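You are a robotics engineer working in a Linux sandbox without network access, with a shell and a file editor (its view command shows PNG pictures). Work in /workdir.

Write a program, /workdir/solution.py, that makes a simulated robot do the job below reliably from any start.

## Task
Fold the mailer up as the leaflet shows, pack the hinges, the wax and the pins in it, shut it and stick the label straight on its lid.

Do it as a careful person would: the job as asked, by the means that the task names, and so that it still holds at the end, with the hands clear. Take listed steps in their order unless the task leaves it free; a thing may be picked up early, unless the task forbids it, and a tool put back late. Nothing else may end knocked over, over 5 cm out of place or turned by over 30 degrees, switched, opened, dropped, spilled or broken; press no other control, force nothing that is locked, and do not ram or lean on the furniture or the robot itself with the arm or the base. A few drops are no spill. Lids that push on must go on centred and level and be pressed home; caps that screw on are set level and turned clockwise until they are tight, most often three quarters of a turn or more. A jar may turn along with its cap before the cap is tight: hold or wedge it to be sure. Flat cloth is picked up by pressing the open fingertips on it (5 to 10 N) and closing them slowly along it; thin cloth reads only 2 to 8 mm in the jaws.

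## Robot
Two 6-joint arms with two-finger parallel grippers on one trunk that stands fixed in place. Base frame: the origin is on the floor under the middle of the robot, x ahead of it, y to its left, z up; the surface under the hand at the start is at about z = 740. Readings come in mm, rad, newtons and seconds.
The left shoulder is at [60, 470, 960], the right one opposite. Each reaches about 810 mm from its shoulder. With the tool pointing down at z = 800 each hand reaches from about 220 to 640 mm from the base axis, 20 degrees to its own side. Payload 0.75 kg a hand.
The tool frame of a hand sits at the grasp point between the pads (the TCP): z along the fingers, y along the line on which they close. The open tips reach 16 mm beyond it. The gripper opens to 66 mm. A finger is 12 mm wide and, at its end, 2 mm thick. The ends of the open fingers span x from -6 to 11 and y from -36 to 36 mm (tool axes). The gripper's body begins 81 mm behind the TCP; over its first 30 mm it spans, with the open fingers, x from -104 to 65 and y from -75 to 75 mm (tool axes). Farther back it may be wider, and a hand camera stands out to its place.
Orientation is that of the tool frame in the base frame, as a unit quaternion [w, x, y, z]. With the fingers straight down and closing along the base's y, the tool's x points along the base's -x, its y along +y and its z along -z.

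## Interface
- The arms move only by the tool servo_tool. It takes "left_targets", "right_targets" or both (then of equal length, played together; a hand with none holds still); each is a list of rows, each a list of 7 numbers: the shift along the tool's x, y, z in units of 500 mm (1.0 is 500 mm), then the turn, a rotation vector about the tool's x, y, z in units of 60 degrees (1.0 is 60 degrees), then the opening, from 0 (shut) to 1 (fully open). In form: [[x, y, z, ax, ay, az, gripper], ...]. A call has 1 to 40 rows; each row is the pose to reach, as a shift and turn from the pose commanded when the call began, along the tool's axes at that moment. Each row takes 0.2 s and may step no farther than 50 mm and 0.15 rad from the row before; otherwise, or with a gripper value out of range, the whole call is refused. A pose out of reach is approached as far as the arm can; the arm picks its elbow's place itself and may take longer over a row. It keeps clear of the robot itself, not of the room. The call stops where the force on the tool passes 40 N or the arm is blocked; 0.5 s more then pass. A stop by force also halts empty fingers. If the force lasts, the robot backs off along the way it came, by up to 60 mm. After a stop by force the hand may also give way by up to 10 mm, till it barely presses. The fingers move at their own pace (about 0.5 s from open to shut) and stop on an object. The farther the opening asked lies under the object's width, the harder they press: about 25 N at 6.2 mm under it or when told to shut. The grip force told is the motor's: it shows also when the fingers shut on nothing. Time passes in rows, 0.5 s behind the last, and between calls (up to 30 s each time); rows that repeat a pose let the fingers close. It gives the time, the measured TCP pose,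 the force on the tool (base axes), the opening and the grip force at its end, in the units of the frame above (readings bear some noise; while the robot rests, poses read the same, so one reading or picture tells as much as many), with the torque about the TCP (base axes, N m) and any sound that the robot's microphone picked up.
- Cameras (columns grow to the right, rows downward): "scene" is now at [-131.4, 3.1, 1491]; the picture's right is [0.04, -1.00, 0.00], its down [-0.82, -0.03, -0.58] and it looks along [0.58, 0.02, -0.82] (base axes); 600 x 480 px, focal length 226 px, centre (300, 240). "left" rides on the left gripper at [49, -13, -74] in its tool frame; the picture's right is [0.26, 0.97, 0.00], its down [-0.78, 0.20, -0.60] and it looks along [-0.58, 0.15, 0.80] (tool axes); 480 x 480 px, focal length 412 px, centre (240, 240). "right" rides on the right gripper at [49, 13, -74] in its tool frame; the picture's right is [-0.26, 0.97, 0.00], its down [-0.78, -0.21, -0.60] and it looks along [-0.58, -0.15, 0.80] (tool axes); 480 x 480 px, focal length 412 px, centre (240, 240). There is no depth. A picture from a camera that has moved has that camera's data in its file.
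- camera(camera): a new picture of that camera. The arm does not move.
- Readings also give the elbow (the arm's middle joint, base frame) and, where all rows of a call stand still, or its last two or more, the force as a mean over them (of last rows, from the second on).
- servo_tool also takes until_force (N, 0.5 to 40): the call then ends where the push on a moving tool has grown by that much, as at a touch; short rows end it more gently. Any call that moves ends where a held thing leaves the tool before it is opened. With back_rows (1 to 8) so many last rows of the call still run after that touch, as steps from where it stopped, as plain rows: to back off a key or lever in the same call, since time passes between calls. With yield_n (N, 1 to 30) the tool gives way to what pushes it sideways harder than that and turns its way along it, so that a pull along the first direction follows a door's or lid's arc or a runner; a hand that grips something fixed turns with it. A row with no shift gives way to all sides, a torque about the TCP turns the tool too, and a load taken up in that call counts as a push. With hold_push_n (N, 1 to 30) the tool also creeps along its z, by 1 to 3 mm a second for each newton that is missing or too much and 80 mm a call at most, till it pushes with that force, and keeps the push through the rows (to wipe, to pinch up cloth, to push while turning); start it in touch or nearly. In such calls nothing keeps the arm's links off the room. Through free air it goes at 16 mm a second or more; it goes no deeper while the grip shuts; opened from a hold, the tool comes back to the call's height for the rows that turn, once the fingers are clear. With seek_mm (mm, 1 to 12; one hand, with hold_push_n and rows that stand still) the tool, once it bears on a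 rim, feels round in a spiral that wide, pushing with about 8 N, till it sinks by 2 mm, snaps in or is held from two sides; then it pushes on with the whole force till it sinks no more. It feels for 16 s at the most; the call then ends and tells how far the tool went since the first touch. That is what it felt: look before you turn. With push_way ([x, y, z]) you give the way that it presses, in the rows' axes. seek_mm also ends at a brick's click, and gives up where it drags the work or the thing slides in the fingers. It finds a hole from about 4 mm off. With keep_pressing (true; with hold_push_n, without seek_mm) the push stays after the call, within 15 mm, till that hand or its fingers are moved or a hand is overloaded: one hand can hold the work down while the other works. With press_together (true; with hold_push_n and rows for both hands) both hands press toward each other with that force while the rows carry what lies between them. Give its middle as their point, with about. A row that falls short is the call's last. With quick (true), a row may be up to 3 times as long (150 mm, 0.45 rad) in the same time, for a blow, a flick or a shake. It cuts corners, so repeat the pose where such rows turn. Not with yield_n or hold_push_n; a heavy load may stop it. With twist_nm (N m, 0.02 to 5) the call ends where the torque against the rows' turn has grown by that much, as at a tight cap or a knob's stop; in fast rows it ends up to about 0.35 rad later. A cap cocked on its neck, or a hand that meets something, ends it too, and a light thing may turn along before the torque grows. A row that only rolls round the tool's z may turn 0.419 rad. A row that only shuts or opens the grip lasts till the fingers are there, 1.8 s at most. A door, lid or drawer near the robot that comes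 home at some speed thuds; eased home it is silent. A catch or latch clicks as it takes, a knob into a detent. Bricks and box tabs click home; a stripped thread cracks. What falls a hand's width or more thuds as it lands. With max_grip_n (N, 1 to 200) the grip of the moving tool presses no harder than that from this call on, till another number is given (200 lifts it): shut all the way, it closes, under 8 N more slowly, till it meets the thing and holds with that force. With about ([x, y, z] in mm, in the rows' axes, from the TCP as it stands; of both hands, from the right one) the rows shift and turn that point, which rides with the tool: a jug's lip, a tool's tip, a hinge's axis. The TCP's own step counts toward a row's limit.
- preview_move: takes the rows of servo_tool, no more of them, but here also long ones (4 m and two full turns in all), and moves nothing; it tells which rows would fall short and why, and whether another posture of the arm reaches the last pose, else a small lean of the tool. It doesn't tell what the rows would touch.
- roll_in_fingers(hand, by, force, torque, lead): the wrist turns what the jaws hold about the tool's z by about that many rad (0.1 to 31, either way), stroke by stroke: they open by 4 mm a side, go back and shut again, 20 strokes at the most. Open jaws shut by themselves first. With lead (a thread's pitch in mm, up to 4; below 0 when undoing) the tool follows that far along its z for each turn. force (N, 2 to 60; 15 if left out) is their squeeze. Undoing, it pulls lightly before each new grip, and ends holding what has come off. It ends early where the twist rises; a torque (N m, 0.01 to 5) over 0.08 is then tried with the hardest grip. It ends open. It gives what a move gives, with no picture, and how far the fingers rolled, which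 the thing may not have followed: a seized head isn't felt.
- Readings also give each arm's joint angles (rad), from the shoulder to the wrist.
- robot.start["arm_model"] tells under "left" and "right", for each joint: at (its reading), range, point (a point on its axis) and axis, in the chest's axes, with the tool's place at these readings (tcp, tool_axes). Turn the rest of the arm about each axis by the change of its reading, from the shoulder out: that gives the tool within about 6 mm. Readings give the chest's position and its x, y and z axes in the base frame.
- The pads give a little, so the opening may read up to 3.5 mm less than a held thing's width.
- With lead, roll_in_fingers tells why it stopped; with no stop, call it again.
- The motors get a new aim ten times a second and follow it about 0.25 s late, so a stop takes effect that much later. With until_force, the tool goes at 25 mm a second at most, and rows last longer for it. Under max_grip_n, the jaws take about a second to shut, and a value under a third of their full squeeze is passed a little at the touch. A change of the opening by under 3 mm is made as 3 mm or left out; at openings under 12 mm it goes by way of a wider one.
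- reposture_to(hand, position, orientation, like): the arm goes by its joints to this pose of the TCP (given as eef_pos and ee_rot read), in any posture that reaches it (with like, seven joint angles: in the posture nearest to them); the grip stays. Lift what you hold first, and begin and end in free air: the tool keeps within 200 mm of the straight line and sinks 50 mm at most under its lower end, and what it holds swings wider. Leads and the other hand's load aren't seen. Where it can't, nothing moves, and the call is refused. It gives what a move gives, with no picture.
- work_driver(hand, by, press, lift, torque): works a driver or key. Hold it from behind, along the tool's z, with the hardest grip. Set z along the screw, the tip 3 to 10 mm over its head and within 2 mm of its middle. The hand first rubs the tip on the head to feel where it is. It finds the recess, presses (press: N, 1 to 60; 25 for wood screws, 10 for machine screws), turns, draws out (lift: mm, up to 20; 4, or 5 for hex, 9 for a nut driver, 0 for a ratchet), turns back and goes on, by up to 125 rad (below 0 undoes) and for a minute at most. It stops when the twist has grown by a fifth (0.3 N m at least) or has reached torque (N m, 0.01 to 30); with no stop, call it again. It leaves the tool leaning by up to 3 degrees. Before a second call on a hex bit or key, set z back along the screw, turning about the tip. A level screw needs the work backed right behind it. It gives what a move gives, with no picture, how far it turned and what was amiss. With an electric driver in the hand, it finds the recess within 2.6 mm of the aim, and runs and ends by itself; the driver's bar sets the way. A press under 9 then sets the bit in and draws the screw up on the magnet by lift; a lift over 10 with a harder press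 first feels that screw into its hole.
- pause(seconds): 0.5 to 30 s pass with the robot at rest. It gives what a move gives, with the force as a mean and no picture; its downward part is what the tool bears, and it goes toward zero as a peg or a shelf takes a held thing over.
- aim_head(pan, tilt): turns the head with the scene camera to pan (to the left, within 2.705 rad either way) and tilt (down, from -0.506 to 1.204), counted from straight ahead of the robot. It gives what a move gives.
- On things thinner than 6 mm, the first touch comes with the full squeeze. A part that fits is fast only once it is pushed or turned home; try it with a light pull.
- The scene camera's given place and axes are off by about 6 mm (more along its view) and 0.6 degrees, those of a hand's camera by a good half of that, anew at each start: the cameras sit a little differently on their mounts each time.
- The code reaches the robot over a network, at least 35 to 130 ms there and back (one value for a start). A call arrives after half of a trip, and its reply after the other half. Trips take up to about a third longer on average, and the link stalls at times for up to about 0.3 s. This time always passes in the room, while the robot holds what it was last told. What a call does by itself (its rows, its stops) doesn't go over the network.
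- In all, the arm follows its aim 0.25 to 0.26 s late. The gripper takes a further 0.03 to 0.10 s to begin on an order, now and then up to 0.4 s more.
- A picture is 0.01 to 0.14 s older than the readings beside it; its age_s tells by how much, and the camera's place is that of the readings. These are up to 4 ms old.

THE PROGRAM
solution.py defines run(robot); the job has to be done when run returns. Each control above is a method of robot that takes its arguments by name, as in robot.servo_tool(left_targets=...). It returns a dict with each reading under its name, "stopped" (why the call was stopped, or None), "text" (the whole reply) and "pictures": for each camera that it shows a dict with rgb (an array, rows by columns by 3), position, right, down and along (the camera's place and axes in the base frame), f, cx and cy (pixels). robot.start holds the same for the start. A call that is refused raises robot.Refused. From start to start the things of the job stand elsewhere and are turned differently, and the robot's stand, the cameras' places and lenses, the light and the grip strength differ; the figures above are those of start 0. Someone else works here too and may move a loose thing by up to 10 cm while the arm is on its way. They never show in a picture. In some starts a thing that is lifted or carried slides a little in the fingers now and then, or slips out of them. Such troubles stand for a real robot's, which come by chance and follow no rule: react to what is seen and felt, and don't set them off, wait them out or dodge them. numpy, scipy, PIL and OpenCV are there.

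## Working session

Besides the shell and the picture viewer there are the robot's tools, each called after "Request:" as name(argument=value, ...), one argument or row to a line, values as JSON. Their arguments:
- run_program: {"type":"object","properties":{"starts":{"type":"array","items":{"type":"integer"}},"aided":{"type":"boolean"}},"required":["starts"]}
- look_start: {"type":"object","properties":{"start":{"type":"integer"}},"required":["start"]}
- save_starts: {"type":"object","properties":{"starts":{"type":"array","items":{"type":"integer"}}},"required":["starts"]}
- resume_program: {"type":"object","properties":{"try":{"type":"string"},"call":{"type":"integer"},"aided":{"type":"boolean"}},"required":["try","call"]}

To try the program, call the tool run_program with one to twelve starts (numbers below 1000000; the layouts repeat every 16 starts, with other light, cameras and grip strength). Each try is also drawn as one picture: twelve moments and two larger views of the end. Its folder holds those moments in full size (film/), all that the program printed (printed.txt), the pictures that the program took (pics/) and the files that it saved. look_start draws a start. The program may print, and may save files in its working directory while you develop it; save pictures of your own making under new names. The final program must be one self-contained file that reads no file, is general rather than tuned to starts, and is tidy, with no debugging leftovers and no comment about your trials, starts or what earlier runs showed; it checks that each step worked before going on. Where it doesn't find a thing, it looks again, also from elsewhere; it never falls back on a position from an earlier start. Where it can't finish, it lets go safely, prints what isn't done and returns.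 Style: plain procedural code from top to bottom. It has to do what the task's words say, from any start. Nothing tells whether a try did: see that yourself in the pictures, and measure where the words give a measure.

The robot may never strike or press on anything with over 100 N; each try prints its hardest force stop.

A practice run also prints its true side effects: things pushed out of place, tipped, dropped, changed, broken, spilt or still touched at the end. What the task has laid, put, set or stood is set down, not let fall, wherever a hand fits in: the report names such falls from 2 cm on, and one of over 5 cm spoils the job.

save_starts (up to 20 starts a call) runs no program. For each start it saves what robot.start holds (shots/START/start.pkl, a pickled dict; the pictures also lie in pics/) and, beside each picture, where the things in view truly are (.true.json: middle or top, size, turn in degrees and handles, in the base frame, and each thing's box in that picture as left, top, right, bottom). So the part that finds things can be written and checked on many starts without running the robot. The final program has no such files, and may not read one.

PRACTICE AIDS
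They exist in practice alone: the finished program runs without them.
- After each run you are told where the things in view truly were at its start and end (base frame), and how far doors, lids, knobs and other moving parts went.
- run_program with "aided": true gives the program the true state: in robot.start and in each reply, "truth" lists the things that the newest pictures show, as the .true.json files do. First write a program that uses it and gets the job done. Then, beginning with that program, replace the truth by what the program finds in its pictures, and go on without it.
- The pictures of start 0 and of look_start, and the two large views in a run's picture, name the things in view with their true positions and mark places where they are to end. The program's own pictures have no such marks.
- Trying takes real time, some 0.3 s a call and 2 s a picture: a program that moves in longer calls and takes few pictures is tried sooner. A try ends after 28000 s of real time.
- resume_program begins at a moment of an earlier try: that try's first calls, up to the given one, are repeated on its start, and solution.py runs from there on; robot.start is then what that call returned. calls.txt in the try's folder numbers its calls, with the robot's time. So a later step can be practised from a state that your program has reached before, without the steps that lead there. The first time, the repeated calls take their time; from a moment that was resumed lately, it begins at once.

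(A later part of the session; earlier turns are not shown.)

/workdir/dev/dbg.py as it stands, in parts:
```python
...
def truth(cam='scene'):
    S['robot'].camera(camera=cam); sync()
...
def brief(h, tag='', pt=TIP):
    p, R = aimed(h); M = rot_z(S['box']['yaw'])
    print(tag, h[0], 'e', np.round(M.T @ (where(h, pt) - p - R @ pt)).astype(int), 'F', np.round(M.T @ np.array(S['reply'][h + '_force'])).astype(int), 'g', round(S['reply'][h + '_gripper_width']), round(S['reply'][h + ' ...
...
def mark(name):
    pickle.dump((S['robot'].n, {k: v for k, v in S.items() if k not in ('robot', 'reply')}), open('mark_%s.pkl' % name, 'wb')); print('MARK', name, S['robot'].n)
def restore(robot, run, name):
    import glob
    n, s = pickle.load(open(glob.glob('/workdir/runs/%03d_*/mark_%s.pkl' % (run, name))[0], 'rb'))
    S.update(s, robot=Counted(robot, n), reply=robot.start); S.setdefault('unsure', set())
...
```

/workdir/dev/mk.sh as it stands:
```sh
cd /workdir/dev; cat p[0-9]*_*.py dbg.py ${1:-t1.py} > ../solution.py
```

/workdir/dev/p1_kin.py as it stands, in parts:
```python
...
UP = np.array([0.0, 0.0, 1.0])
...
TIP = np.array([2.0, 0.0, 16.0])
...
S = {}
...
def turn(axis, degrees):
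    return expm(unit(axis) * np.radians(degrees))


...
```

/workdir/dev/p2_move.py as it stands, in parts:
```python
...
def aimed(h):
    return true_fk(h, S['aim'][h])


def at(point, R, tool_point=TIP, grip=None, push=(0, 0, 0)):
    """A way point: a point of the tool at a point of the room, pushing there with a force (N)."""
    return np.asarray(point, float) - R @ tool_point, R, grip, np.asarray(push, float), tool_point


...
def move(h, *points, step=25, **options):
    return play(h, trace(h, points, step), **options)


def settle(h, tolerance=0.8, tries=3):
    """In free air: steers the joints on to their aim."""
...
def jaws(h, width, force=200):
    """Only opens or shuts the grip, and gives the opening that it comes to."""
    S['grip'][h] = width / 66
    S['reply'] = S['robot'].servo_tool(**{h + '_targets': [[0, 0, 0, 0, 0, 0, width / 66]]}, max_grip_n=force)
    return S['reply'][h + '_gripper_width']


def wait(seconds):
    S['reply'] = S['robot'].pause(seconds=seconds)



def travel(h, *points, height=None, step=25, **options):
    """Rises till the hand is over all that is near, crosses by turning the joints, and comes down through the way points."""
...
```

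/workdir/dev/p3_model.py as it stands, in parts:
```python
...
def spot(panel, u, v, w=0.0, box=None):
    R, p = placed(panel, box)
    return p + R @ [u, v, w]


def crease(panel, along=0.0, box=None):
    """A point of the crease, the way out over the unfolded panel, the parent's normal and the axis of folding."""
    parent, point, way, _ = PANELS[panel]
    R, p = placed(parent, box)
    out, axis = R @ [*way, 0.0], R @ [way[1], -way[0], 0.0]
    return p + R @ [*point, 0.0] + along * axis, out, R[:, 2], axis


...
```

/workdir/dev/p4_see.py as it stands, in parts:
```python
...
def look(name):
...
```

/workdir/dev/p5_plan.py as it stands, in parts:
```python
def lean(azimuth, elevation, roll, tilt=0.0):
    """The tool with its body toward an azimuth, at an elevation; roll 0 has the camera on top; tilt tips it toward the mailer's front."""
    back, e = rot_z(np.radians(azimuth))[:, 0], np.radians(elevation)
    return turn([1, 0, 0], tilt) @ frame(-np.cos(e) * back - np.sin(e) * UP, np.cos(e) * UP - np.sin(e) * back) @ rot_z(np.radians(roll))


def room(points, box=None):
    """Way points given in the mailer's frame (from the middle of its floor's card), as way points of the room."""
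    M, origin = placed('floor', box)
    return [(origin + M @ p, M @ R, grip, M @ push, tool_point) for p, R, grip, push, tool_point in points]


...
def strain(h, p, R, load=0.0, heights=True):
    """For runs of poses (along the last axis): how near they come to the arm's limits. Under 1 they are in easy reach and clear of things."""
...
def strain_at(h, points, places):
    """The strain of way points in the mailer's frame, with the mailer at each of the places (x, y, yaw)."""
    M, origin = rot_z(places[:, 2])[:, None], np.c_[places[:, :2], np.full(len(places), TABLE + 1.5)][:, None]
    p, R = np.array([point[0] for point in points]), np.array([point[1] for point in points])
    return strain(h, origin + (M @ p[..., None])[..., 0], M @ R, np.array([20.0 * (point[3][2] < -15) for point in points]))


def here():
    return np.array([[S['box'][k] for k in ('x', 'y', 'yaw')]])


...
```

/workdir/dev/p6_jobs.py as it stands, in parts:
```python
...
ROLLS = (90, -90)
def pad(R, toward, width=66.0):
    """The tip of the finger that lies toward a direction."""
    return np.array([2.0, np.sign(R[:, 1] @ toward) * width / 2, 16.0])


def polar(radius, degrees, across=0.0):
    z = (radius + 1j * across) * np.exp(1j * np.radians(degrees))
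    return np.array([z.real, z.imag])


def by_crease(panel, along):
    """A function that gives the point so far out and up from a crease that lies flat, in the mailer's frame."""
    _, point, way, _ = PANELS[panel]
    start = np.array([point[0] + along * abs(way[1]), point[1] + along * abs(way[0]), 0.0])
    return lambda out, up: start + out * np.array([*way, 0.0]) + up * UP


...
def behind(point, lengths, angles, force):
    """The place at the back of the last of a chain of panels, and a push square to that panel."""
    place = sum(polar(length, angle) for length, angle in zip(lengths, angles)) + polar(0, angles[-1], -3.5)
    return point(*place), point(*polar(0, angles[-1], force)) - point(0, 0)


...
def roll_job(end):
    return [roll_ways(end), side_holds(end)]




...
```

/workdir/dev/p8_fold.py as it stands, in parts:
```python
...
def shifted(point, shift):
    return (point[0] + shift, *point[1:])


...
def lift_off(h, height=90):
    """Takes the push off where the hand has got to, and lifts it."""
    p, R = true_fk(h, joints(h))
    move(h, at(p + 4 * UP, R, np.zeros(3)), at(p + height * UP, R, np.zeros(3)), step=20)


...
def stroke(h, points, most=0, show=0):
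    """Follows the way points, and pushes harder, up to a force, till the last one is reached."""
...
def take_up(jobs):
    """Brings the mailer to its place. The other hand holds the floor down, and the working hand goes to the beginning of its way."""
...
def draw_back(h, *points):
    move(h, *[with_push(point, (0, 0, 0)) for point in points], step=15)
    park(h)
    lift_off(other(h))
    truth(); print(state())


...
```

View /workdir/runs/050_start7/pics/499_left.png

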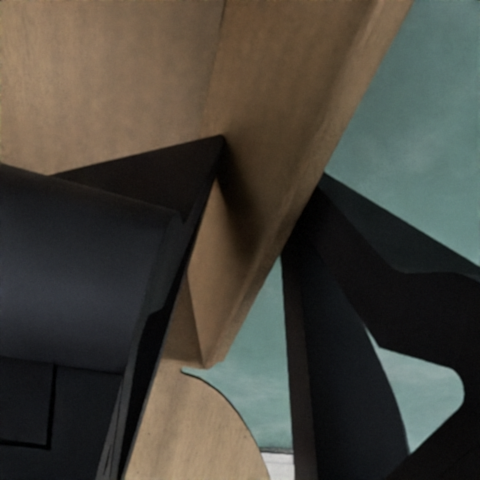

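View /workdir/runs/050_start7/pics/500_right.png

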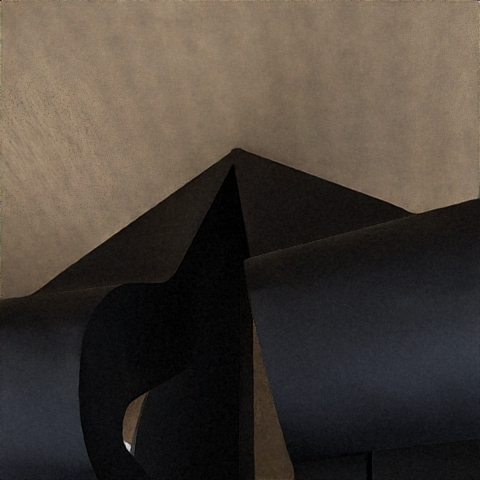

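```bash
cd /workdir; cat runs/050_start7/printed.txt; cat runs/049_start7/printed.txt | head -30; cat dev/clr.py; cat dev/off.py
```

```text
29
end 1.0 N l e [2 1 4] F [-1  2 -3] g 20 0 (346 53 -106 t0) front:77 back:76 lid:-36 tuck:20 fear-:91 bear-:88 outer-:57 top-:9 inner-:31 fear+:-7 bear+:-24 inner+:20
end 1.9 N l e [ 3 -4  0] F [0 2 3] g 49 0 (346 53 -106 t0) front:77 back:76 lid:-36 tuck:20 fear-:91 bear-:89 outer-:89 top-:7 inner-:28 fear+:-7 bear+:-24 inner+:20
end 2.8 N l e [ 0 -2 -1] F [-2 -1  0] g 51 1 (346 53 -106 t0) front:77 back:76 lid:-36 tuck:20 fear-:100 bear-:100 outer-:92 top-:22 inner-:64 fear+:-7 bear+:-24 inner+:20
end 3.0 N l e [-7  2 -2] F [-2 -4  3] g 42 1 (346 53 -106 t0) front:77 back:76 lid:-36 tuck:20 fear-:89 bear-:88 outer-:86 top-:22 inner-:106 fear+:-7 bear+:-24 inner+:20
end 2.0 N l e [-2  3  3] F [ 1 -6  5] g 31 1 (346 53 -106 t0) front:77 back:76 lid:-36 tuck:20 fear-:90 bear-:90 outer-:90 top-:21 inner-:126 fear+:-7 bear+:-24 inner+:20
20.4
squeezed l e [-3  3  2] F [-2 -5  6] g 20 33 (346 54 -106 t0) front:77 back:77 lid:-36 tuck:20 fear-:90 bear-:90 outer-:90 top-:30 inner-:125 fear+:-7 bear+:-24 inner+:20
moved l e [5 3 7] F [3 4 4] g 18 33 (346 54 -106 t0) front:78 back:77 lid:-36 tuck:20 fear-:90 bear-:90 outer-:90 top-:35 inner-:124 fear+:-7 bear+:-24 inner+:20
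down l e [ 4  3 10] F [-2 -5 19] g 16 33 (346 54 -106 t0) front:78 back:78 lid:-36 tuck:20 fear-:90 bear-:90 outer-:90 top-:39 inner-:124 fear+:-7 bear+:-24 inner+:20
open l e [6 1 3] F [3 1 5] g 22 2 (346 54 -106 t0) front:78 back:78 lid:-36 tuck:20 fear-:90 bear-:90 outer-:90 top-:36 inner-:123 fear+:-7 bear+:-24 inner+:20
(346 54 -106 t0) front:78 back:78 lid:-36 tuck:20 fear-:88 bear-:90 outer-:51 top-:17 inner-:71 fear+:-7 bear+:-24 inner+:20
seen [1.3 0.7 0.7] 182 0.65 0.28
seen [1.3 0.6 0.7] 176 0.7 0.41
0 l e [-3 -2 -4] F [-1  1  2] g 56 0 (346 53 -106 t0) front:77 back:76 lid:-36 tuck:20 fear-:91 bear-:88 outer-:79 inner-:18 fear+:-7 bear+:-24 inner+:20
1 l e [-9  1 -4] F [-4 -4  2] g 48 1 (346 53 -106 t0) front:77 back:76 lid:-36 tuck:20 fear-:91 bear-:88 outer-:72 inner-:15 fear+:-7 bear+:-24 inner+:20
2 l e [-12   3  -3] F [-4 -5  2] g 40 0 (346 53 -106 t0) front:77 back:76 lid:-36 tuck:20 fear-:91 bear-:88 outer-:72 inner-:15 fear+:-7 bear+:-24 inner+:20
3 l e [-10   4   2] F [-5 -9  8] g 31 1 (346 53 -106 t0) front:77 back:76 lid:-36 tuck:20 fear-:91 bear-:88 outer-:76 inner-:16 fear+:-7 bear+:-24 inner+:20
end 2.0 N l e [-10   4   2] F [-5 -9  8] g 31 1 (346 53 -106 t0) front:77 back:76 lid:-36 tuck:20 fear-:91 bear-:88 outer-:76 inner-:16 fear+:-7 bear+:-24 inner+:20
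1.8
squeezed l e [-10   5   4] F [ -7 -10  14] g 2 33 (346 53 -106 t0) front:77 back:76 lid:-36 tuck:20 fear-:94 bear-:94 outer-:91 top-:-9 inner-:3 fear+:-7 bear+:-24 inner+:20
moved l e [-2  5  9] F [1 4 8] g 2 33 (346 53 -106 t0) front:77 back:76 lid:-36 tuck:20 fear-:91 bear-:90 outer-:90 top-:-9 inner-:3 fear+:-7 bear+:-24 inner+:20
down l e [-2  5 13] F [-5 -5 26] g 2 34 (346 53 -106 t0) front:77 back:76 lid:-36 tuck:20 fear-:91 bear-:90 outer-:90 top-:-9 inner-:3 fear+:-7 bear+:-24 inner+:20
open l e [-3  6 11] F [-5 -4 22] g 23 3 (346 53 -106 t0) front:77 back:76 lid:-36 tuck:20 fear-:91 bear-:90 outer-:76 inner-:17 fear+:-7 bear+:-24 inner+:20
(345 51 -106 t0) front:77 back:76 lid:-36 tuck:20 fear-:91 bear-:88 outer-:78 inner-:16 fear+:-7 bear+:-24 inner+:20
seen [1.3 1.  0.6] 180 0.62 0.13
seen [1.3 1.2 0.6] 158 0.67 0.24
exec(open('/workdir/dev/off.py').read())
from scipy.spatial import ConvexHull
from functools import lru_cache
def blk(xs, ys, zs): return [(x, y, z) for x in xs for y in ys for z in zs]
@lru_cache(None)
def pieces(w):
    P = {}
    for s in (1, -1):
        P['f%+d' % s] = blk((-3, 8), (s * w, s * (w + 2)), (16,)) + blk((-21, 24), (s * (w + 4), s * (w + 22)), (-38,)) + blk((-25, 29), (s * (w + 6), s * (w + 26)), (-54,)) + blk((-18, 22), (s * (w + 6), s * (w + 26)), (-76,))
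    P.update(rail=blk((-18, 27), (-76, 76), (-101, -76)), cam=blk((25, 62), (-22, 22), (-95, -73)), d405=blk((-108, -40), (-28, 28), (-138, -98)), motor=blk((-38, 20), (-30, 30), (-230, -100)))
    return {k: (np.array(v, float), np.unique(np.round(ConvexHull(v).equations, 6), axis=0)) for k, v in P.items()}
def fill(shape, step=4):
    sh = np.array(shape, np.float32); g = np.stack(np.meshgrid(*[np.arange(a, b, step) for a, b in zip(sh.min(0), sh.max(0))]), -1).reshape(-1, 2)
    g = g[[cv2.pointPolygonTest(sh, tuple(map(float, p)), False) > 0 for p in g]]
    e = np.vstack([a + (b - a) * np.linspace(0, 1, int(np.linalg.norm(b - a) / 3) + 2)[:, None] for a, b in zip(sh, np.roll(sh, -1, 0))])
    return np.c_[np.vstack([g, e]), np.zeros(len(g) + len(e))]
FILL = {k: fill(s, 6) for k, s in SHAPES.items()}
def mk(**a):
    b = dict({k: 0.0 for k in PANELS}, x=0., y=0., yaw=0.)
    for k, v in a.items():
        k = {'bear': 'back ear', 'fear': 'front ear'}.get(k.rstrip('pm_'), k) if k[:4] in ('bear', 'fear') and len(k) == 4 else k
        for name in PANELS:
            key = name.replace('back ', 'b').replace('front ', 'f').replace('+', 'P').replace('-', 'M')
            if k in (name, key, key.rstrip('PM'), name.rstrip('+-')): b[name] = float(v)
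    return b
def cloud(box):
    pts, own = [], []
    for k in FILL:
        R, p = placed(k, box); pts.append(FILL[k] @ R.T + p - UP * (TABLE + 1.5)); own += [k] * len(FILL[k])
    return np.vstack(pts), np.array(own)
def hand_points(pt):
    out = []
    for k, (V, _) in pieces(round((pt[2] or 0) * 33)).items():
        I, J = np.triu_indices(len(V), 1); out.append((V[I, None] + (V[J] - V[I])[:, None] * np.linspace(0, 1, 5)[:, None]).reshape(-1, 3))
    return np.vstack(out) @ pt[1].T + pt[0]
def gaps(pt, cl, skip=(), near=22):
    """Sorted (gap, piece, panel); panels in skip are not counted near the tool point."""
    P, own = cl; X = (P - pt[0]) @ pt[1]
    keep = ~(np.isin(own, skip) & (np.linalg.norm(X - pt[4], axis=1) < near)); X, own = X[keep], own[keep]
    out = []
    for k, (V, E) in pieces(round((pt[2] or 0) * 33)).items():
        d = (X @ E[:, :3].T + E[:, 3]).max(1) - 1.5
        for _ in range(2):
            i = d.argmin(); out.append((round(float(d[i])), k, str(own[i]))); d = np.where(own == own[i], 1e3, d)
        if k[0] != 'f': out.append((round(float((V @ pt[1].T + pt[0])[:, 2].min() + 1.5)), k, 'table'))
    return sorted(out)
def hands_gap(a, b):
    X = hand_points(a); return gaps(b, (X, np.array(['hand'] * len(X))))
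def show(tag, g, under=10): print(tag, [x for x in g if x[0] < under])
import pickle, sys, time, json, glob
exec(open('/workdir/solution.py').read())
from PIL import Image
class Fake:
    Refused = Exception
    def __init__(s, n): s.start = pickle.load(open(f'/workdir/shots/{n}/start.pkl', 'rb')); s.pics = s.start['pictures']
    def camera(s, camera): return dict(s.start, pictures=s.pics)
def true_things(n): return {t['name']: t for c in ('left', 'right', 'scene') for t in json.load(open(f'/workdir/shots/{n}/pics/000_{c}.true.json'))['things']}
def fake_heights(n):
    begin(Fake(n)); T = S['T'] = true_things(n); m = T['mailer']
    S['box'] = dict({k: 0.0 for k in PANELS}, x=m['centre'][0], y=m['centre'][1], yaw=np.radians(m['yaw']))
    view = look('scene'); map_things(view); H = np.zeros(MAP_X.shape, np.float32)
    def put(c, size, yaw, h):
        P = np.array([(a * size[0] / 2, b * size[1] / 2, 0) for a, b in ((1, 1), (1, -1), (-1, -1), (-1, 1))]) @ rot_z(np.radians(yaw)).T + [c[0], c[1], 0]
        cv2.fillPoly(H, [np.round(cells(P)).astype(np.int32)], h)
    table, card = table_and_card(view)
    for k in ('hinges', 'wax', 'pins'): put(T[k]['centre'], T[k]['size'], T[k]['yaw'], T[k]['size'][2])
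    L = T['label']; d = rot_z(np.radians(L['yaw']))[:, 1]
    put(L['centre'] + 48 * d, (120, 118), L['yaw'], 76); put(L['centre'], (90, 70), L['yaw'], 76)
    white = cv2.morphologyEx(((from_above(view, view['light']) > 140) & ~table & ~card & (MAP_X > 560) & (H == 0)).astype(np.uint8), cv2.MORPH_OPEN, np.ones((3, 3)))
    k, lab, st, _ = cv2.connectedComponentsWithStats(white)
    for i in range(1, k):
        if st[i, 4] > 600:
            hull = cv2.convexHull(np.argwhere(lab == i)[:, ::-1].astype(np.int32)); cv2.fillPoly(H, [hull], 300)
            x0 = MAP_X[lab == i].min()
            if x0 < 800: H[(MAP_X > x0 + 10) & (MAP_Y > -50) & (MAP_Y < 300)] = 300
    S['heights'] = cv2.dilate(H, disk(2))
    return view
def draw(im, box, col):
    for k, sh in SHAPES.items():
        R, p = placed(k, box); cv2.polylines(im, [np.round(cells(np.c_[sh, np.zeros(len(sh))] @ R.T + p)).astype(np.int32)], True, col, 1)
def montage(tiles, cols=4, name='m.png'):
    while len(tiles) % cols: tiles.append(0 * tiles[0])
    Image.fromarray(np.vstack([np.hstack(tiles[i:i + cols]) for i in range(0, len(tiles), cols)])).save('/workdir/' + name)
```

```bash
cd /workdir; ls shots/7 shots/7/pics; python3 -c "
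import json
d=json.load(open('shots/7/pics/000_scene.true.json'))
for t in (d if isinstance(d,list) else d.get('things',d)):
    print(t)
" | cut -c1-400
```

```text
shots/7:
pics
start.pkl

shots/7/pics:
000_left.json
000_left.png
000_left.true.json
000_right.json
000_right.png
000_right.true.json
000_scene.json
000_scene.png
000_scene.true.json
{'name': 'mailer', 'centre': [365.0, 29.0, 741.0], 'size': [196.0, 108.0, 3.0], 'yaw': -107.0, 'tilt': 0, 'foot_top_z': [740.0, 743.0], 'box': [252, 259, 318, 301]}
{'name': 'hinges', 'centre': [320.0, 397.0, 753.0], 'size': [88.0, 44.0, 26.0], 'yaw': -41.0, 'tilt': 0, 'foot_top_z': [740.0, 766.0], 'box': [149, 276, 185, 306]}
{'name': 'mailer inside', 'top': [369.0, 28.0, 743.0], 'size': [152.0, 81.0], 'yaw': -107.0}
{'name': 'wax', 'centre': [482.0, 465.0, 750.0], 'size': [85.0, 36.0, 20.0], 'yaw': -83.0, 'tilt': 0, 'foot_top_z': [740.0, 760.0], 'box': [148, 244, 177, 258]}
{'name': 'pins', 'centre': [619.0, 186.0, 752.0], 'size': [60.0, 40.0, 24.0], 'yaw': 80.0, 'tilt': 0, 'foot_top_z': [740.0, 764.0], 'box': [237, 216, 255, 229]}
{'name': 'label', 'centre': [417.0, -301.0, 815.0], 'size': [90.0, 70.0, 0.0], 'yaw': -75.0, 'tilt': 0, 'foot_top_z': [815.0, 816.0], 'box': [370, 241, 405, 263]}
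{'name': 'mailer left inner wall', 'centre': [420.0, 207.0, 741.0], 'handles': [[426.0, 226.0, 741.0]], 'moves': 'turns', 'axis': [0.95, -0.3, 0.0], 'pivot': [412.0, 182.0, 741.0], 'now': 0.0, 'shut_open': [90.0, 0.0], 'box': [220, 253, 247, 280]}
{'name': 'mailer left wall top', 'centre': [411.0, 179.0, 741.0], 'moves': 'turns', 'axis': [0.95, -0.3, 0.0], 'pivot': [410.0, 175.0, 741.0], 'now': 0.0, 'shut_open': [90.0, 0.0], 'box': [235, 256, 249, 281]}
{'name': 'mailer left front ear', 'centre': [324.0, 166.0, 741.0], 'handles': [[333.0, 182.0, 741.0]], 'moves': 'turns', 'axis': [0.95, -0.3, 0.0], 'pivot': [315.0, 144.0, 741.0], 'now': -0.0, 'shut_open': [90.0, 0.0], 'box': [233, 283, 252, 300]}
{'name': 'mailer left outer wall', 'centre': [402.0, 149.0, 741.0], 'moves': 'turns', 'axis': [0.95, -0.3, 0.0], 'pivot': [394.0, 123.0, 741.0], 'now': -0.0, 'shut_open': [90.0, 0.0], 'box': [236, 256, 264, 286]}
{'name': 'mailer right front ear', 'centre': [253.0, -61.0, 741.0], 'handles': [[251.0, -79.0, 741.0]], 'moves': 'turns', 'axis': [-0.95, 0.3, 0.0], 'pivot': [258.0, -37.0, 741.0], 'now': -0.0, 'shut_open': [90.0, 0.0], 'box': [305, 301, 325, 318]}
{'name': 'mailer right outer wall', 'centre': [327.0, -92.0, 741.0], 'moves': 'turns', 'axis': [-0.95, 0.3, 0.0], 'pivot': [336.0, -65.0, 741.0], 'now': -0.0, 'shut_open': [90.0, 0.0], 'box': [311, 273, 335, 306]}
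{'name': 'mailer front wall', 'centre': [287.0, 53.0, 741.0], 'moves': 'turns', 'axis': [0.3, 0.95, 0.0], 'pivot': [313.0, 45.0, 741.0], 'now': 0.0, 'shut_open': [90.0, 0.0], 'box': [246, 286, 310, 317]}
{'name': 'mailer right wall top', 'centre': [318.0, -121.0, 741.0], 'moves': 'turns', 'axis': [-0.95, 0.3, 0.0], 'pivot': [319.0, -118.0, 741.0], 'now': 0.0, 'shut_open': [90.0, 0.0], 'box': [328, 277, 336, 305]}
{'name': 'mailer left back ear', 'centre': [477.0, 118.0, 741.0], 'handles': [[478.0, 137.0, 741.0]], 'moves': 'turns', 'axis': [0.95, -0.3, 0.0], 'pivot': [472.0, 95.0, 741.0], 'now': 0.0, 'shut_open': [90.0, 0.0], 'box': [252, 247, 270, 259]}
{'name': 'mailer right inner wall', 'centre': [309.0, -150.0, 741.0], 'handles': [[304.0, -168.0, 741.0]], 'moves': 'turns', 'axis': [-0.95, 0.3, 0.0], 'pivot': [317.0, -124.0, 741.0], 'now': 0.0, 'shut_open': [90.0, 0.0], 'box': [330, 278, 353, 309]}
```

```bash
cd /workdir; cat > dev/t1.py <<'EOF'
def ridge(end, outer, top):
    """Outer side of the apex, (out, up) from the floor crease."""
    return polar(55, outer) + polar(8, outer + top)


def run(robot):
    restore(robot, 48, 'roll')
    h, points, _ = take_up([roll_job('-')])
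    stroke(h, points[1:])
    p, R = aimed(h); out = crease('outer-')[1]
    jaws(h, 0); wait(6); truth(); brief(h, 'squeezed')
    jaws(h, 22)
    move(h, at(p + 9 * out + 60 * UP, R, np.zeros(3)), step=15); truth(); brief(h, 'off')
    mark('ridge')
    point, box = by_crease('outer-', 0), S['box']
    def pt(outer, top, el, inward, down, lift=0):
        place = ridge('-', outer, top) + polar(lift, el)
        return room([at(point(*place), lean(180, el, 0), grip=0, push=point(-inward, -down) - point(0, 0))])[0]
    o, t = box['outer-'], box['top-']
    travel(h, pt(o, t, 60, 0, 0, 40), pt(o, t, 60, 0, 0, 6), height=100); settle(h)
    move(h, pt(o, t, 60, 0, 0), pt(o, t, 60, 3, 2), step=4); truth(); brief(h, 'on')
    move(h, pt(70, t, 70, 4, 4), pt(90, t, 82, 4, 6), step=6); truth(); brief(h, 'up')
    for t, i, d in ((25, 6, 12), (35, 8, 18), (50, 10, 24), (70, 10, 30), (85, 8, 34)):
        move(h, pt(91, t, 86, i, d), step=6); wait(1); truth(); brief(h, 'press %d' % d)
    wait(5); truth(); brief(h, 'held')
    lift_off(h); truth(); brief(h, 'off')
    mark('topped')
EOF
sh dev/mk.sh
```

```text
(no output)
```

Request:
resume_program(
  try="048_start7",
  call=412,
  aided=true,
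)

```text
start 7: the program crashed; ended at 1103 s after 42 calls; force stops 1, the hardest at 44 N; side effects: parcel left inner is still touched; picture: runs/051_start7/film.png
truly, at the start (base frame, mm): mailer middle [365.0, 29.0, 741.0], turned -107.0 degrees; hinges middle [320.0, 397.0, 753.0], turned -41.0 degrees; mailer inside top [369.0, 28.0, 743.0], turned -107.0 degrees; wax middle [482.0, 465.0, 750.0], turned -83.0 degrees; pins middle [619.0, 186.0, 752.0], turned 80.0 degrees; label middle [417.0, -301.0, 815.0], turned -75.0 degrees; mailer left inner wall middle [420.0, 207.0, 741.0], turned to 0.0 degrees (shut 90.0, open 0.0); mailer left wall top middle [411.0, 179.0, 741.0], turned to 0.0 degrees (shut 90.0, open 0.0); mailer left front ear middle [324.0, 166.0, 741.0], turned to -0.0 degrees (shut 90.0, open 0.0); mailer left outer wall middle [402.0, 149.0, 741.0], turned to -0.0 degrees (shut 90.0, open 0.0); mailer right front ear middle [253.0, -61.0, 741.0], turned to -0.0 degrees (shut 90.0, open 0.0); mailer right outer wall middle [327.0, -92.0, 741.0], turned to -0.0 degrees (shut 90.0, open 0.0); mailer front wall middle [287.0, 53.0, 741.0], turned to 0.0 degrees (shut 90.0, open 0.0); mailer right wall top middle [318.0, -121.0, 741.0], turned to 0.0 degrees (shut 90.0, open 0.0); mailer left back ear middle [477.0, 118.0, 741.0], turned to 0.0 degrees (shut 90.0, open 0.0); mailer right inner wall middle [309.0, -150.0, 741.0], turned to 0.0 degrees (shut 90.0, open 0.0)
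truly, at the end (base frame, mm): mailer middle [346.0, 52.0, 741.0], turned -106.0 degrees; hinges middle [519.0, 587.0, 753.0], turned 0.0 degrees; mailer inside top [350.0, 51.0, 743.0], turned -106.0 degrees; wax middle [397.0, 573.0, 750.0], turned -1.0 degrees; pins middle [400.0, 488.0, 752.0], turned 180.0 degrees; label middle [418.0, -300.0, 815.0], turned -75.0 degrees; mailer left wall top middle [373.0, 144.0, 798.0], turned to 60.9 degrees (shut 90.0, open 0.0); mailer left inner wall middle [365.0, 117.0, 790.0], turned to 50.8 degrees (shut 90.0, open 0.0); mailer left outer wall middle [374.0, 147.0, 769.0], turned to 89.3 degrees (shut 90.0, open 0.0); mailer left front ear middle [339.0, 151.0, 771.0], turned to 95.3 degrees (shut 90.0, open 0.0); mailer left back ear middle [405.0, 133.0, 771.0], turned to 93.0 degrees (shut 90.0, open 0.0); mailer front wall middle [291.0, 68.0, 768.0], turned to 81.7 degrees (shut 90.0, open 0.0); mailer back wall middle [402.0, 36.0, 769.0], turned to 81.6 degrees (shut 90.0, open 0.0); mailer right outer wall middle [312.0, -69.0, 742.0], turned to 0.1 degrees (shut 90.0, open 0.0); mailer right front ear middle [255.0, -45.0, 767.0], turned to -7.2 degrees (shut 90.0, open 0.0); mailer left lid wing middle [471.0, 128.0, 834.0], turned to -0.0 degrees (shut 90.0, open 0.0)
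truly, parts that move: mailer left inner wall turns from 90 (shut) to 0 (open) degrees: 0 at the start, 0 to 123.3 on the way, 50.8 at the end; mailer left wall top turns from 90 (shut) to 0 (open) degrees: 0 at the start, 0 to 76.4 on the way, 60.9 at the end; mailer left front ear turns from 90 (shut) to 0 (open) degrees: -0 at the start, -0 to 115.2 on the way, 95.3 at the end; mailer left outer wall turns from 90 (shut) to 0 (open) degrees: -0 at the start, -0 to 93.9 on the way, 89.3 at the end; mailer right front ear turns from 90 (shut) to 0 (open) degrees: -0 at the start, -7.2 to -0 on the way, -7.2 at the end; mailer right outer wall turns from 90 (shut) to 0 (open) degrees: -0 at the start, -0 to 0.1 on the way, 0.1 at the end; mailer front wall turns from 90 (shut) to 0 (open) degrees: 0 at the start, 0 to 81.7 on the way, 81.7 at the end; mailer right wall top turns from 90 (shut) to 0 (open) degrees: 0 at the start, 0 to 0.4 on the way, 0.4 at the end
 (346 53 -106 t0) front:77 back:76 lid:-36 tuck:20 fear-:89 bear-:89 outer-:88 top-:56 inner-:92 fear+:-7 bear+:-24 inner+:20
squeezed l e [-7  4  2] F [-3 -6  8] g 9 33 (346 53 -106 t0) front:79 back:79 lid:-36 tuck:20 fear-:90 bear-:90 outer-:90 top-:53 inner-:123 fear+:-7 bear+:-24 inner+:20
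off l e [-1  0  2] F [ 0  3 -3] g 22 0 (346 53 -106 t0) front:80 back:80 lid:-36 tuck:20 fear-:88 bear-:88 outer-:51 top-:29 inner-:70 fear+:-7 bear+:-24 inner+:20
MARK ridge 433
on l e [ 3 -2  0] F [-4 -4  7] g 0 25 (346 53 -106 t0) front:80 back:80 lid:-36 tuck:20 fear-:88 bear-:88 outer-:52 top-:38 inner-:70 fear+:-7 bear+:-24 inner+:20
up l e [ 9 -3 -2] F [-6 -4  6] g 0 25 (346 53 -106 t0) front:80 back:79 lid:-36 tuck:20 fear-:106 bear-:106 outer-:93 top-:46 inner-:70 fear+:-7 bear+:-24 inner+:20
press 12 l e [ 9 -3 -3] F [-9 -2 10] g 0 26 (346 52 -106 t0) front:80 back:80 lid:-36 tuck:20 fear-:108 bear-:108 outer-:93 top-:53 inner-:66 fear+:-7 bear+:-24 inner+:20
press 18 l e [ 9 -4 -3] F [-11   1  17] g 0 26 (346 52 -106 t0) front:80 back:80 lid:-36 tuck:20 fear-:111 bear-:111 outer-:94 top-:61 inner-:49 fear+:-7 bear+:-24 inner+:20
press 24 l e [ 8 -4 -2] F [-18  -5  24] g 0 26 (346 52 -106 t0) front:80 back:80 lid:-36 tuck:20 fear-:113 bear-:113 outer-:94 top-:68 inner-:34 fear+:-7 bear+:-24 inner+:20
press 30 l e [ 7 -4  0] F [-17  -3  32] g 0 24 (346 52 -106 t0) front:81 back:81 lid:-36 tuck:20 fear-:115 bear-:116 outer-:94 top-:76 inner-:17 fear+:-7 bear+:-24 inner+:20
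STOP stopped in row 2 (left hand): the force on the tool passed its limit at 44 N (the readings are from after the stop); the commanded pose is now the measured one []
Traceback (most recent call last):
  File "solution.py", line 1169, in run
    move(h, pt(91, t, 86, i, d), step=6); wait(1); truth(); brief(h, 'press %d' % d)
    ~~~~^^^^^^^^^^^^^^^^^^^^^^^^^^^^^^^^
  File "solution.py", line 220, in move
    return play(h, trace(h, points, step), **options)
  File "solution.py", line 203, in play
    return halted(h, reply)
  File "solution.py", line 215, in halted
    raise Bumped(reply['stopped'])
<run_path>.Bumped: stopped in row 2 (left hand): the force on the tool passed its limit at 44 N (the readings are from after the stop); the commanded pose is now the measured one
```

```bash
cd /workdir; cat > dev/t1.py <<'EOF'
def ridge(end, outer, top):
    """Outer side of the apex, (out, up) from the floor crease."""
    return polar(55, outer) + polar(8, outer + top)


def run(robot):
    restore(robot, 51, 'ridge')
    h, box = 'left', S['box']
    point = by_crease('front', -60)
    way = room([at(p, lean(-120, 60, 0), grip=0, push=push) for p, push in [behind(point, [45], [a], f) for a, f in ((55, 0), (80, 0), (97, 2))]])
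    travel(h, shifted(way[0], 40 * UP), way[0]); settle(h); move(h, *way[1:], step=5); truth(); brief(h, 'front'); move(h, way[0], step=10)
    point = by_crease('back', -60)
    way = room([at(p, lean(130, 50, 0), grip=0, push=push) for p, push in [behind(point, [55, 104, 35], [a, b, b + 20], f) for a, b, f in ((72, 32, 0), (80, 44, 0), (95, 68, 1))]])
    print(strain(h, np.array([w[0] for w in way]), np.array([w[1] for w in way])))
    travel(h, shifted(way[0], 40 * UP), way[0]); settle(h); move(h, *way[1:], step=5); truth(); brief(h, 'back'); move(h, way[0], step=10)
    truth(); brief(h, 'walls')
    point = by_crease('outer-', 0)
    def pt(outer, top, el, inward, down, lift=0):
        place = ridge('-', outer, top) + polar(lift, el)
        return room([at(point(*place), lean(180, el, 0), grip=0, push=point(-inward, -down) - point(0, 0))])[0]
    o, t = box['outer-'], box['top-']
    travel(h, pt(o, t, 60, 0, 0, 40), pt(o, t, 60, 0, 0, 6)); settle(h)
    mark('walls')
    move(h, pt(o, t, 60, 0, 0), pt(o, t, 60, 2, 2), step=4); truth(); brief(h, 'on')
    move(h, pt(70, t + 5, 70, 2, 4), pt(86, t + 10, 82, 2, 6), step=6); truth(); brief(h, 'up')
    for t, i, d in ((50, 2, 10), (65, 1.5, 14), (80, 1, 18), (90, 0.5, 22), (90, 0, 26)):
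        move(h, pt(88, t, 86, i, d), step=6); truth(); brief(h, 'press %d' % d)
    wait(5); truth(); brief(h, 'held')
    mark('pressing')
    lift_off(h); truth(); brief(h, 'off')
    mark('topped')
EOF
sh dev/mk.sh
```

```text
(no output)
```

Request:
resume_program(
  try="051_start7",
  call=433,
  aided=true,
)

```text
start 7: the program ran to its end; ended at 1147 s after 33 calls; force stops 0; side effects: parcel is still touched; picture: runs/052_start7/film.png
truly, at the start (base frame, mm): mailer middle [365.0, 29.0, 741.0], turned -107.0 degrees; hinges middle [320.0, 397.0, 753.0], turned -41.0 degrees; mailer inside top [369.0, 28.0, 743.0], turned -107.0 degrees; wax middle [482.0, 465.0, 750.0], turned -83.0 degrees; pins middle [619.0, 186.0, 752.0], turned 80.0 degrees; label middle [417.0, -301.0, 815.0], turned -75.0 degrees; mailer left inner wall middle [420.0, 207.0, 741.0], turned to 0.0 degrees (shut 90.0, open 0.0); mailer left wall top middle [411.0, 179.0, 741.0], turned to 0.0 degrees (shut 90.0, open 0.0); mailer left front ear middle [324.0, 166.0, 741.0], turned to -0.0 degrees (shut 90.0, open 0.0); mailer left outer wall middle [402.0, 149.0, 741.0], turned to -0.0 degrees (shut 90.0, open 0.0); mailer right front ear middle [253.0, -61.0, 741.0], turned to -0.0 degrees (shut 90.0, open 0.0); mailer right outer wall middle [327.0, -92.0, 741.0], turned to -0.0 degrees (shut 90.0, open 0.0); mailer front wall middle [287.0, 53.0, 741.0], turned to 0.0 degrees (shut 90.0, open 0.0); mailer right wall top middle [318.0, -121.0, 741.0], turned to 0.0 degrees (shut 90.0, open 0.0); mailer left back ear middle [477.0, 118.0, 741.0], turned to 0.0 degrees (shut 90.0, open 0.0); mailer right inner wall middle [309.0, -150.0, 741.0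], turned to 0.0 degrees (shut 90.0, open 0.0)
truly, at the end (base frame, mm): mailer middle [346.0, 52.0, 741.0], turned -106.0 degrees; hinges middle [519.0, 587.0, 753.0], turned 0.0 degrees; mailer inside top [350.0, 51.0, 743.0], turned -106.0 degrees; wax middle [397.0, 573.0, 750.0], turned -1.0 degrees; pins middle [400.0, 488.0, 752.0], turned 180.0 degrees; label middle [418.0, -300.0, 815.0], turned -75.0 degrees; mailer front wall middle [290.0, 68.0, 768.0], turned to 81.4 degrees (shut 90.0, open 0.0); mailer back wall middle [402.0, 37.0, 769.0], turned to 81.4 degrees (shut 90.0, open 0.0); mailer right outer wall middle [312.0, -69.0, 742.0], turned to 0.1 degrees (shut 90.0, open 0.0); mailer right front ear middle [255.0, -45.0, 767.0], turned to -7.1 degrees (shut 90.0, open 0.0); mailer left inner wall middle [376.0, 156.0, 803.0], turned to 59.2 degrees (shut 90.0, open 0.0); mailer right back ear middle [379.0, -78.0, 766.0], turned to -24.3 degrees (shut 90.0, open 0.0); mailer right wall top middle [303.0, -98.0, 742.0], turned to 0.4 degrees (shut 90.0, open 0.0); mailer left wall top middle [382.0, 180.0, 788.0], turned to 44.6 degrees (shut 90.0, open 0.0); mailer left lid wing middle [471.0, 128.0, 834.0], turned to -0.0 degrees (shut 90.0, open 0.0); mailer left front ear middle [339.0, 154.0, 771.0], turned to 87.7 degrees (shut 90.0, open 0.0)
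truly, parts that move: mailer left inner wall turns from 90 (shut) to 0 (open) degrees: 0 at the start, 0 to 123.3 on the way, 59.2 at the end; mailer left wall top turns from 90 (shut) to 0 (open) degrees: 0 at the start, 0 to 79.8 on the way, 44.6 at the end; mailer left front ear turns from 90 (shut) to 0 (open) degrees: -0 at the start, -0 to 91.9 on the way, 87.7 at the end; mailer left outer wall turns from 90 (shut) to 0 (open) degrees: -0 at the start, -0 to 90.7 on the way, 87.2 at the end; mailer right front ear turns from 90 (shut) to 0 (open) degrees: -0 at the start, -7.2 to -0 on the way, -7.1 at the end; mailer right outer wall turns from 90 (shut) to 0 (open) degrees: -0 at the start, -0 to 0.1 on the way, 0.1 at the end; mailer front wall turns from 90 (shut) to 0 (open) degrees: 0 at the start, 0 to 81.4 on the way, 81.4 at the end; mailer right wall top turns from 90 (shut) to 0 (open) degrees: 0 at the start, 0 to 0.4 on the way, 0.4 at the end
nd 0.0 rad)"]
STOP None ["left hand out of reach, approached as far as the arm can: row 1 (row 1: the arm would meet the robot's body; short by 5.0 mm and 0.0 rad)"]
front l e [0 0 0] F [0 0 2] g 0 26 (346 53 -106 t0) front:80 back:80 lid:-36 tuck:20 fear-:88 bear-:88 outer-:51 top-:29 inner-:70 fear+:-7 bear+:-24 inner+:20
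STOP None ["left hand out of reach, approached as far as the arm can: row 1 (row 1: the arm would meet the robot's body; short by 8.0 mm and 0.0 rad)"]
9.0
STOP None ['left hand out of reach, approached as far as the arm can: row 29 (row 29: the arm is stretched; short by 3.0 mm and 0.052 rad)']
back l e [ 0 -3  2] F [ 0 -1 -2] g 0 26 (346 52 -106 t0) front:80 back:80 lid:-36 tuck:20 fear-:88 bear-:88 outer-:51 top-:29 inner-:70 fear+:-7 bear+:-24 inner+:20
walls l e [0 0 2] F [ 2 -1  3] g 0 26 (346 52 -106 t0) front:80 back:80 lid:-36 tuck:20 fear-:88 bear-:88 outer-:51 top-:29 inner-:70 fear+:-7 bear+:-24 inner+:20
MARK walls 448
on l e [-1 -3 -1] F [-3 -5  5] g 0 25 (346 52 -106 t0) front:80 back:80 lid:-36 tuck:20 fear-:88 bear-:88 outer-:51 top-:33 inner-:70 fear+:-7 bear+:-24 inner+:20
up l e [ 2 -3  0] F [-3 -4  6] g 0 25 (346 52 -106 t0) front:80 back:80 lid:-36 tuck:20 fear-:89 bear-:89 outer-:87 top-:38 inner-:70 fear+:-7 bear+:-24 inner+:20
press 10 l e [ 3 -3  0] F [-3 -4 13] g 0 25 (346 52 -106 t0) front:80 back:80 lid:-36 tuck:20 fear-:90 bear-:90 outer-:90 top-:41 inner-:70 fear+:-7 bear+:-24 inner+:20
press 14 l e [ 2 -3  2] F [-5 -8 20] g 0 25 (346 52 -106 t0) front:80 back:80 lid:-36 tuck:20 fear-:91 bear-:91 outer-:91 top-:46 inner-:70 fear+:-7 bear+:-24 inner+:20
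press 18 l e [ 2 -3  3] F [-3 -6 26] g 0 26 (346 52 -106 t0) front:80 back:80 lid:-36 tuck:20 fear-:92 bear-:92 outer-:91 top-:51 inner-:70 fear+:-7 bear+:-24 inner+:20
press 22 l e [ 2 -3  3] F [ 0 -5 30] g 0 25 (346 52 -106 t0) front:80 back:80 lid:-36 tuck:20 fear-:90 bear-:90 outer-:89 top-:68 inner-:70 fear+:-7 bear+:-24 inner+:20
press 26 l e [ 0 -3  2] F [ 2 -3 33] g 0 26 (346 52 -106 t0) front:80 back:80 lid:-36 tuck:20 fear-:89 bear-:89 outer-:88 top-:72 inner-:70 fear+:-7 bear+:-24 inner+:20
held l e [ 0 -3  2] F [ 1 -2 33] g 0 25 (346 52 -106 t0) front:81 back:81 lid:-36 tuck:20 fear-:89 bear-:89 outer-:87 top-:80 inner-:50 fear+:-7 bear+:-24 inner+:20
MARK pressing 464
off l e [-3 -3  1] F [-1  0 -3] g 0 25 (346 52 -106 t0) front:81 back:81 lid:-36 tuck:20 fear-:88 bear-:89 outer-:87 top-:45 inner-:59 fear+:-7 bear+:-24 inner+:20
MARK topped 466
```

```bash
cd /workdir; cat > dev/t1.py <<'EOF'
def run(robot):
    restore(robot, 52, 'topped')
    h, box = 'left', S['box']
    point = by_crease('outer-', 0)
    stages = np.array([(90, 40, 30, 40, 0, 80, 58, 10), (90, 48, 55, 40, 2, 80, 52, 10), (90, 56, 72, 40, 3, 88, 42, 10), (90, 62, 88, 40, 4, 90, 30, 10), (90, 66, 100, 40, 4, 90, 20, 10)])
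    stages = np.vstack([stages[:1]] + [np.linspace(a, b, int(abs(b[6] - a[6]) / 4.5) + 2)[1:] for a, b in zip(stages, stages[1:])])
    path = [(behind(point, (55, 7, stage[3]), np.cumsum(stage[:3]), stage[4]), *stage[5:]) for stage in stages]
    poses = [lean(180, elevation, -90, tilt) for _, elevation, _, tilt in path]
    ways = [[at(p, R, pad(R, point(0, 0.3) - point(1, 0), width + 2), width / 66, push) for ((p, push), _, width, _), R in zip(path, [lean(180, e, roll, tilt) for _, e, _, tilt in path])] for roll in ROLLS]
    way = room(min(ways, key=lambda w: strain_at(h, w, here())[0]))
    travel(h, shifted(way[0], 10 * UP), way[0]); settle(h)
    stroke(h, way[1:])
    mark('again')
    p, R = aimed(h); out = crease('outer-')[1]
    p = p + out * (out @ (spot('floor', -94.5, 0) - p - R @ TIP))
    move(h, at(p, R, np.zeros(3)))
    print(jaws(h, 0, 8)); truth(); brief(h, 'squeezed 8')
    print(jaws(h, 0)); truth(); brief(h, 'squeezed')
    for a in (5, 10, 16):
        move(h, at(p + R @ TIP, turn(crease('outer-')[3], a) @ R, TIP, push=-8 * UP)); truth(); brief(h, 'turned')
    look(h)
    jaws(h, 22); truth(); brief(h, 'open')
    draw_back(h, at(p + 60 * UP, R, np.zeros(3)))
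EOF
sh dev/mk.sh
```

```text
(no output)
```

Request:
resume_program(
  try="052_start7",
  call=466,
  aided=true,
)

```text
start 7: the program crashed; ended at 1157 s after 5 calls; force stops 1, the hardest at 42 N; side effects: parcel is still touched; parcel left inner is still touched; picture: runs/053_start7/film.png
truly, at the start (base frame, mm): mailer middle [365.0, 29.0, 741.0], turned -107.0 degrees; hinges middle [320.0, 397.0, 753.0], turned -41.0 degrees; mailer inside top [369.0, 28.0, 743.0], turned -107.0 degrees; wax middle [482.0, 465.0, 750.0], turned -83.0 degrees; pins middle [619.0, 186.0, 752.0], turned 80.0 degrees; label middle [417.0, -301.0, 815.0], turned -75.0 degrees; mailer left inner wall middle [420.0, 207.0, 741.0], turned to 0.0 degrees (shut 90.0, open 0.0); mailer left wall top middle [411.0, 179.0, 741.0], turned to 0.0 degrees (shut 90.0, open 0.0); mailer left front ear middle [324.0, 166.0, 741.0], turned to -0.0 degrees (shut 90.0, open 0.0); mailer left outer wall middle [402.0, 149.0, 741.0], turned to -0.0 degrees (shut 90.0, open 0.0); mailer right front ear middle [253.0, -61.0, 741.0], turned to -0.0 degrees (shut 90.0, open 0.0); mailer right outer wall middle [327.0, -92.0, 741.0], turned to -0.0 degrees (shut 90.0, open 0.0); mailer front wall middle [287.0, 53.0, 741.0], turned to 0.0 degrees (shut 90.0, open 0.0); mailer right wall top middle [318.0, -121.0, 741.0], turned to 0.0 degrees (shut 90.0, open 0.0); mailer left back ear middle [477.0, 118.0, 741.0], turned to 0.0 degrees (shut 90.0, open 0.0); mailer right inner wall middle [309.0, -150.0, 741.0], turned to 0.0 degrees (shut 90.0, open 0.0)
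truly, at the end (base frame, mm): mailer middle [347.0, 52.0, 741.0], turned -106.0 degrees; hinges middle [519.0, 587.0, 753.0], turned 0.0 degrees; mailer inside top [351.0, 51.0, 743.0], turned -106.0 degrees; wax middle [397.0, 573.0, 750.0], turned -1.0 degrees; pins middle [400.0, 488.0, 752.0], turned 180.0 degrees; label middle [418.0, -300.0, 815.0], turned -75.0 degrees; mailer left inner wall middle [376.0, 151.0, 796.0], turned to 57.8 degrees (shut 90.0, open 0.0); mailer left wall top middle [384.0, 177.0, 788.0], turned to 60.7 degrees (shut 90.0, open 0.0); mailer left front ear middle [340.0, 150.0, 771.0], turned to 96.8 degrees (shut 90.0, open 0.0); mailer left outer wall middle [379.0, 163.0, 763.0], turned to 51.7 degrees (shut 90.0, open 0.0); mailer front wall middle [291.0, 68.0, 768.0], turned to 81.8 degrees (shut 90.0, open 0.0); mailer back wall middle [402.0, 35.0, 769.0], turned to 81.8 degrees (shut 90.0, open 0.0); mailer right outer wall middle [311.0, -69.0, 742.0], turned to 0.1 degrees (shut 90.0, open 0.0); mailer right front ear middle [255.0, -45.0, 767.0], turned to -7.1 degrees (shut 90.0, open 0.0); mailer left lid wing middle [472.0, 127.0, 834.0], turned to -0.0 degrees (shut 90.0, open 0.0); mailer right back ear middle [379.0, -79.0, 766.0], turned to -24.3 degrees (shut 90.0, open 0.0)
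truly, parts that move: mailer left inner wall turns from 90 (shut) to 0 (open) degrees: 0 at the start, 0 to 70.3 on the way, 57.8 at the end; mailer left wall top turns from 90 (shut) to 0 (open) degrees: 0 at the start, 0 to 79.8 on the way, 60.7 at the end; mailer left front ear turns from 90 (shut) to 0 (open) degrees: -0 at the start, -0 to 96.8 on the way, 96.8 at the end; mailer left outer wall turns from 90 (shut) to 0 (open) degrees: -0 at the start, -0 to 90.7 on the way, 51.7 at the end; mailer right front ear turns from 90 (shut) to 0 (open) degrees: -0 at the start, -7.2 to -0 on the way, -7.1 at the end; mailer right outer wall turns from 90 (shut) to 0 (open) degrees: -0 at the start, -0 to 0.1 on the way, 0.1 at the end; mailer front wall turns from 90 (shut) to 0 (open) degrees: 0 at the start, 0 to 81.8 on the way, 81.8 at the end; mailer right wall top turns from 90 (shut) to 0 (open) degrees: 0 at the start, 0 to 0.4 on the way, 0.4 at the end
STOP stopped in row 9 (left hand): the force on the tool passed its limit at 42 N (the readings are from after the stop); the commanded pose is now the measured one []
Traceback (most recent call last):
  File "solution.py", line 1157, in run
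    stroke(h, way[1:])
    ~~~~~~^^^^^^^^^^^^
  File "solution.py", line 980, in stroke
    move(h, *points[:len(points) - show], step=9) if show < len(points) else None
    ~~~~^^^^^^^^^^^^^^^^^^^^^^^^^^^^^^^^^^^^^^^^^
  File "solution.py", line 220, in move
    return play(h, trace(h, points, step), **options)
  File "solution.py", line 203, in play
    return halted(h, reply)
  File "solution.py", line 215, in halted
    raise Bumped(reply['stopped'])
<run_path>.Bumped: stopped in row 9 (left hand): the force on the tool passed its limit at 42 N (the readings are from after the stop); the commanded pose is now the measured one
```

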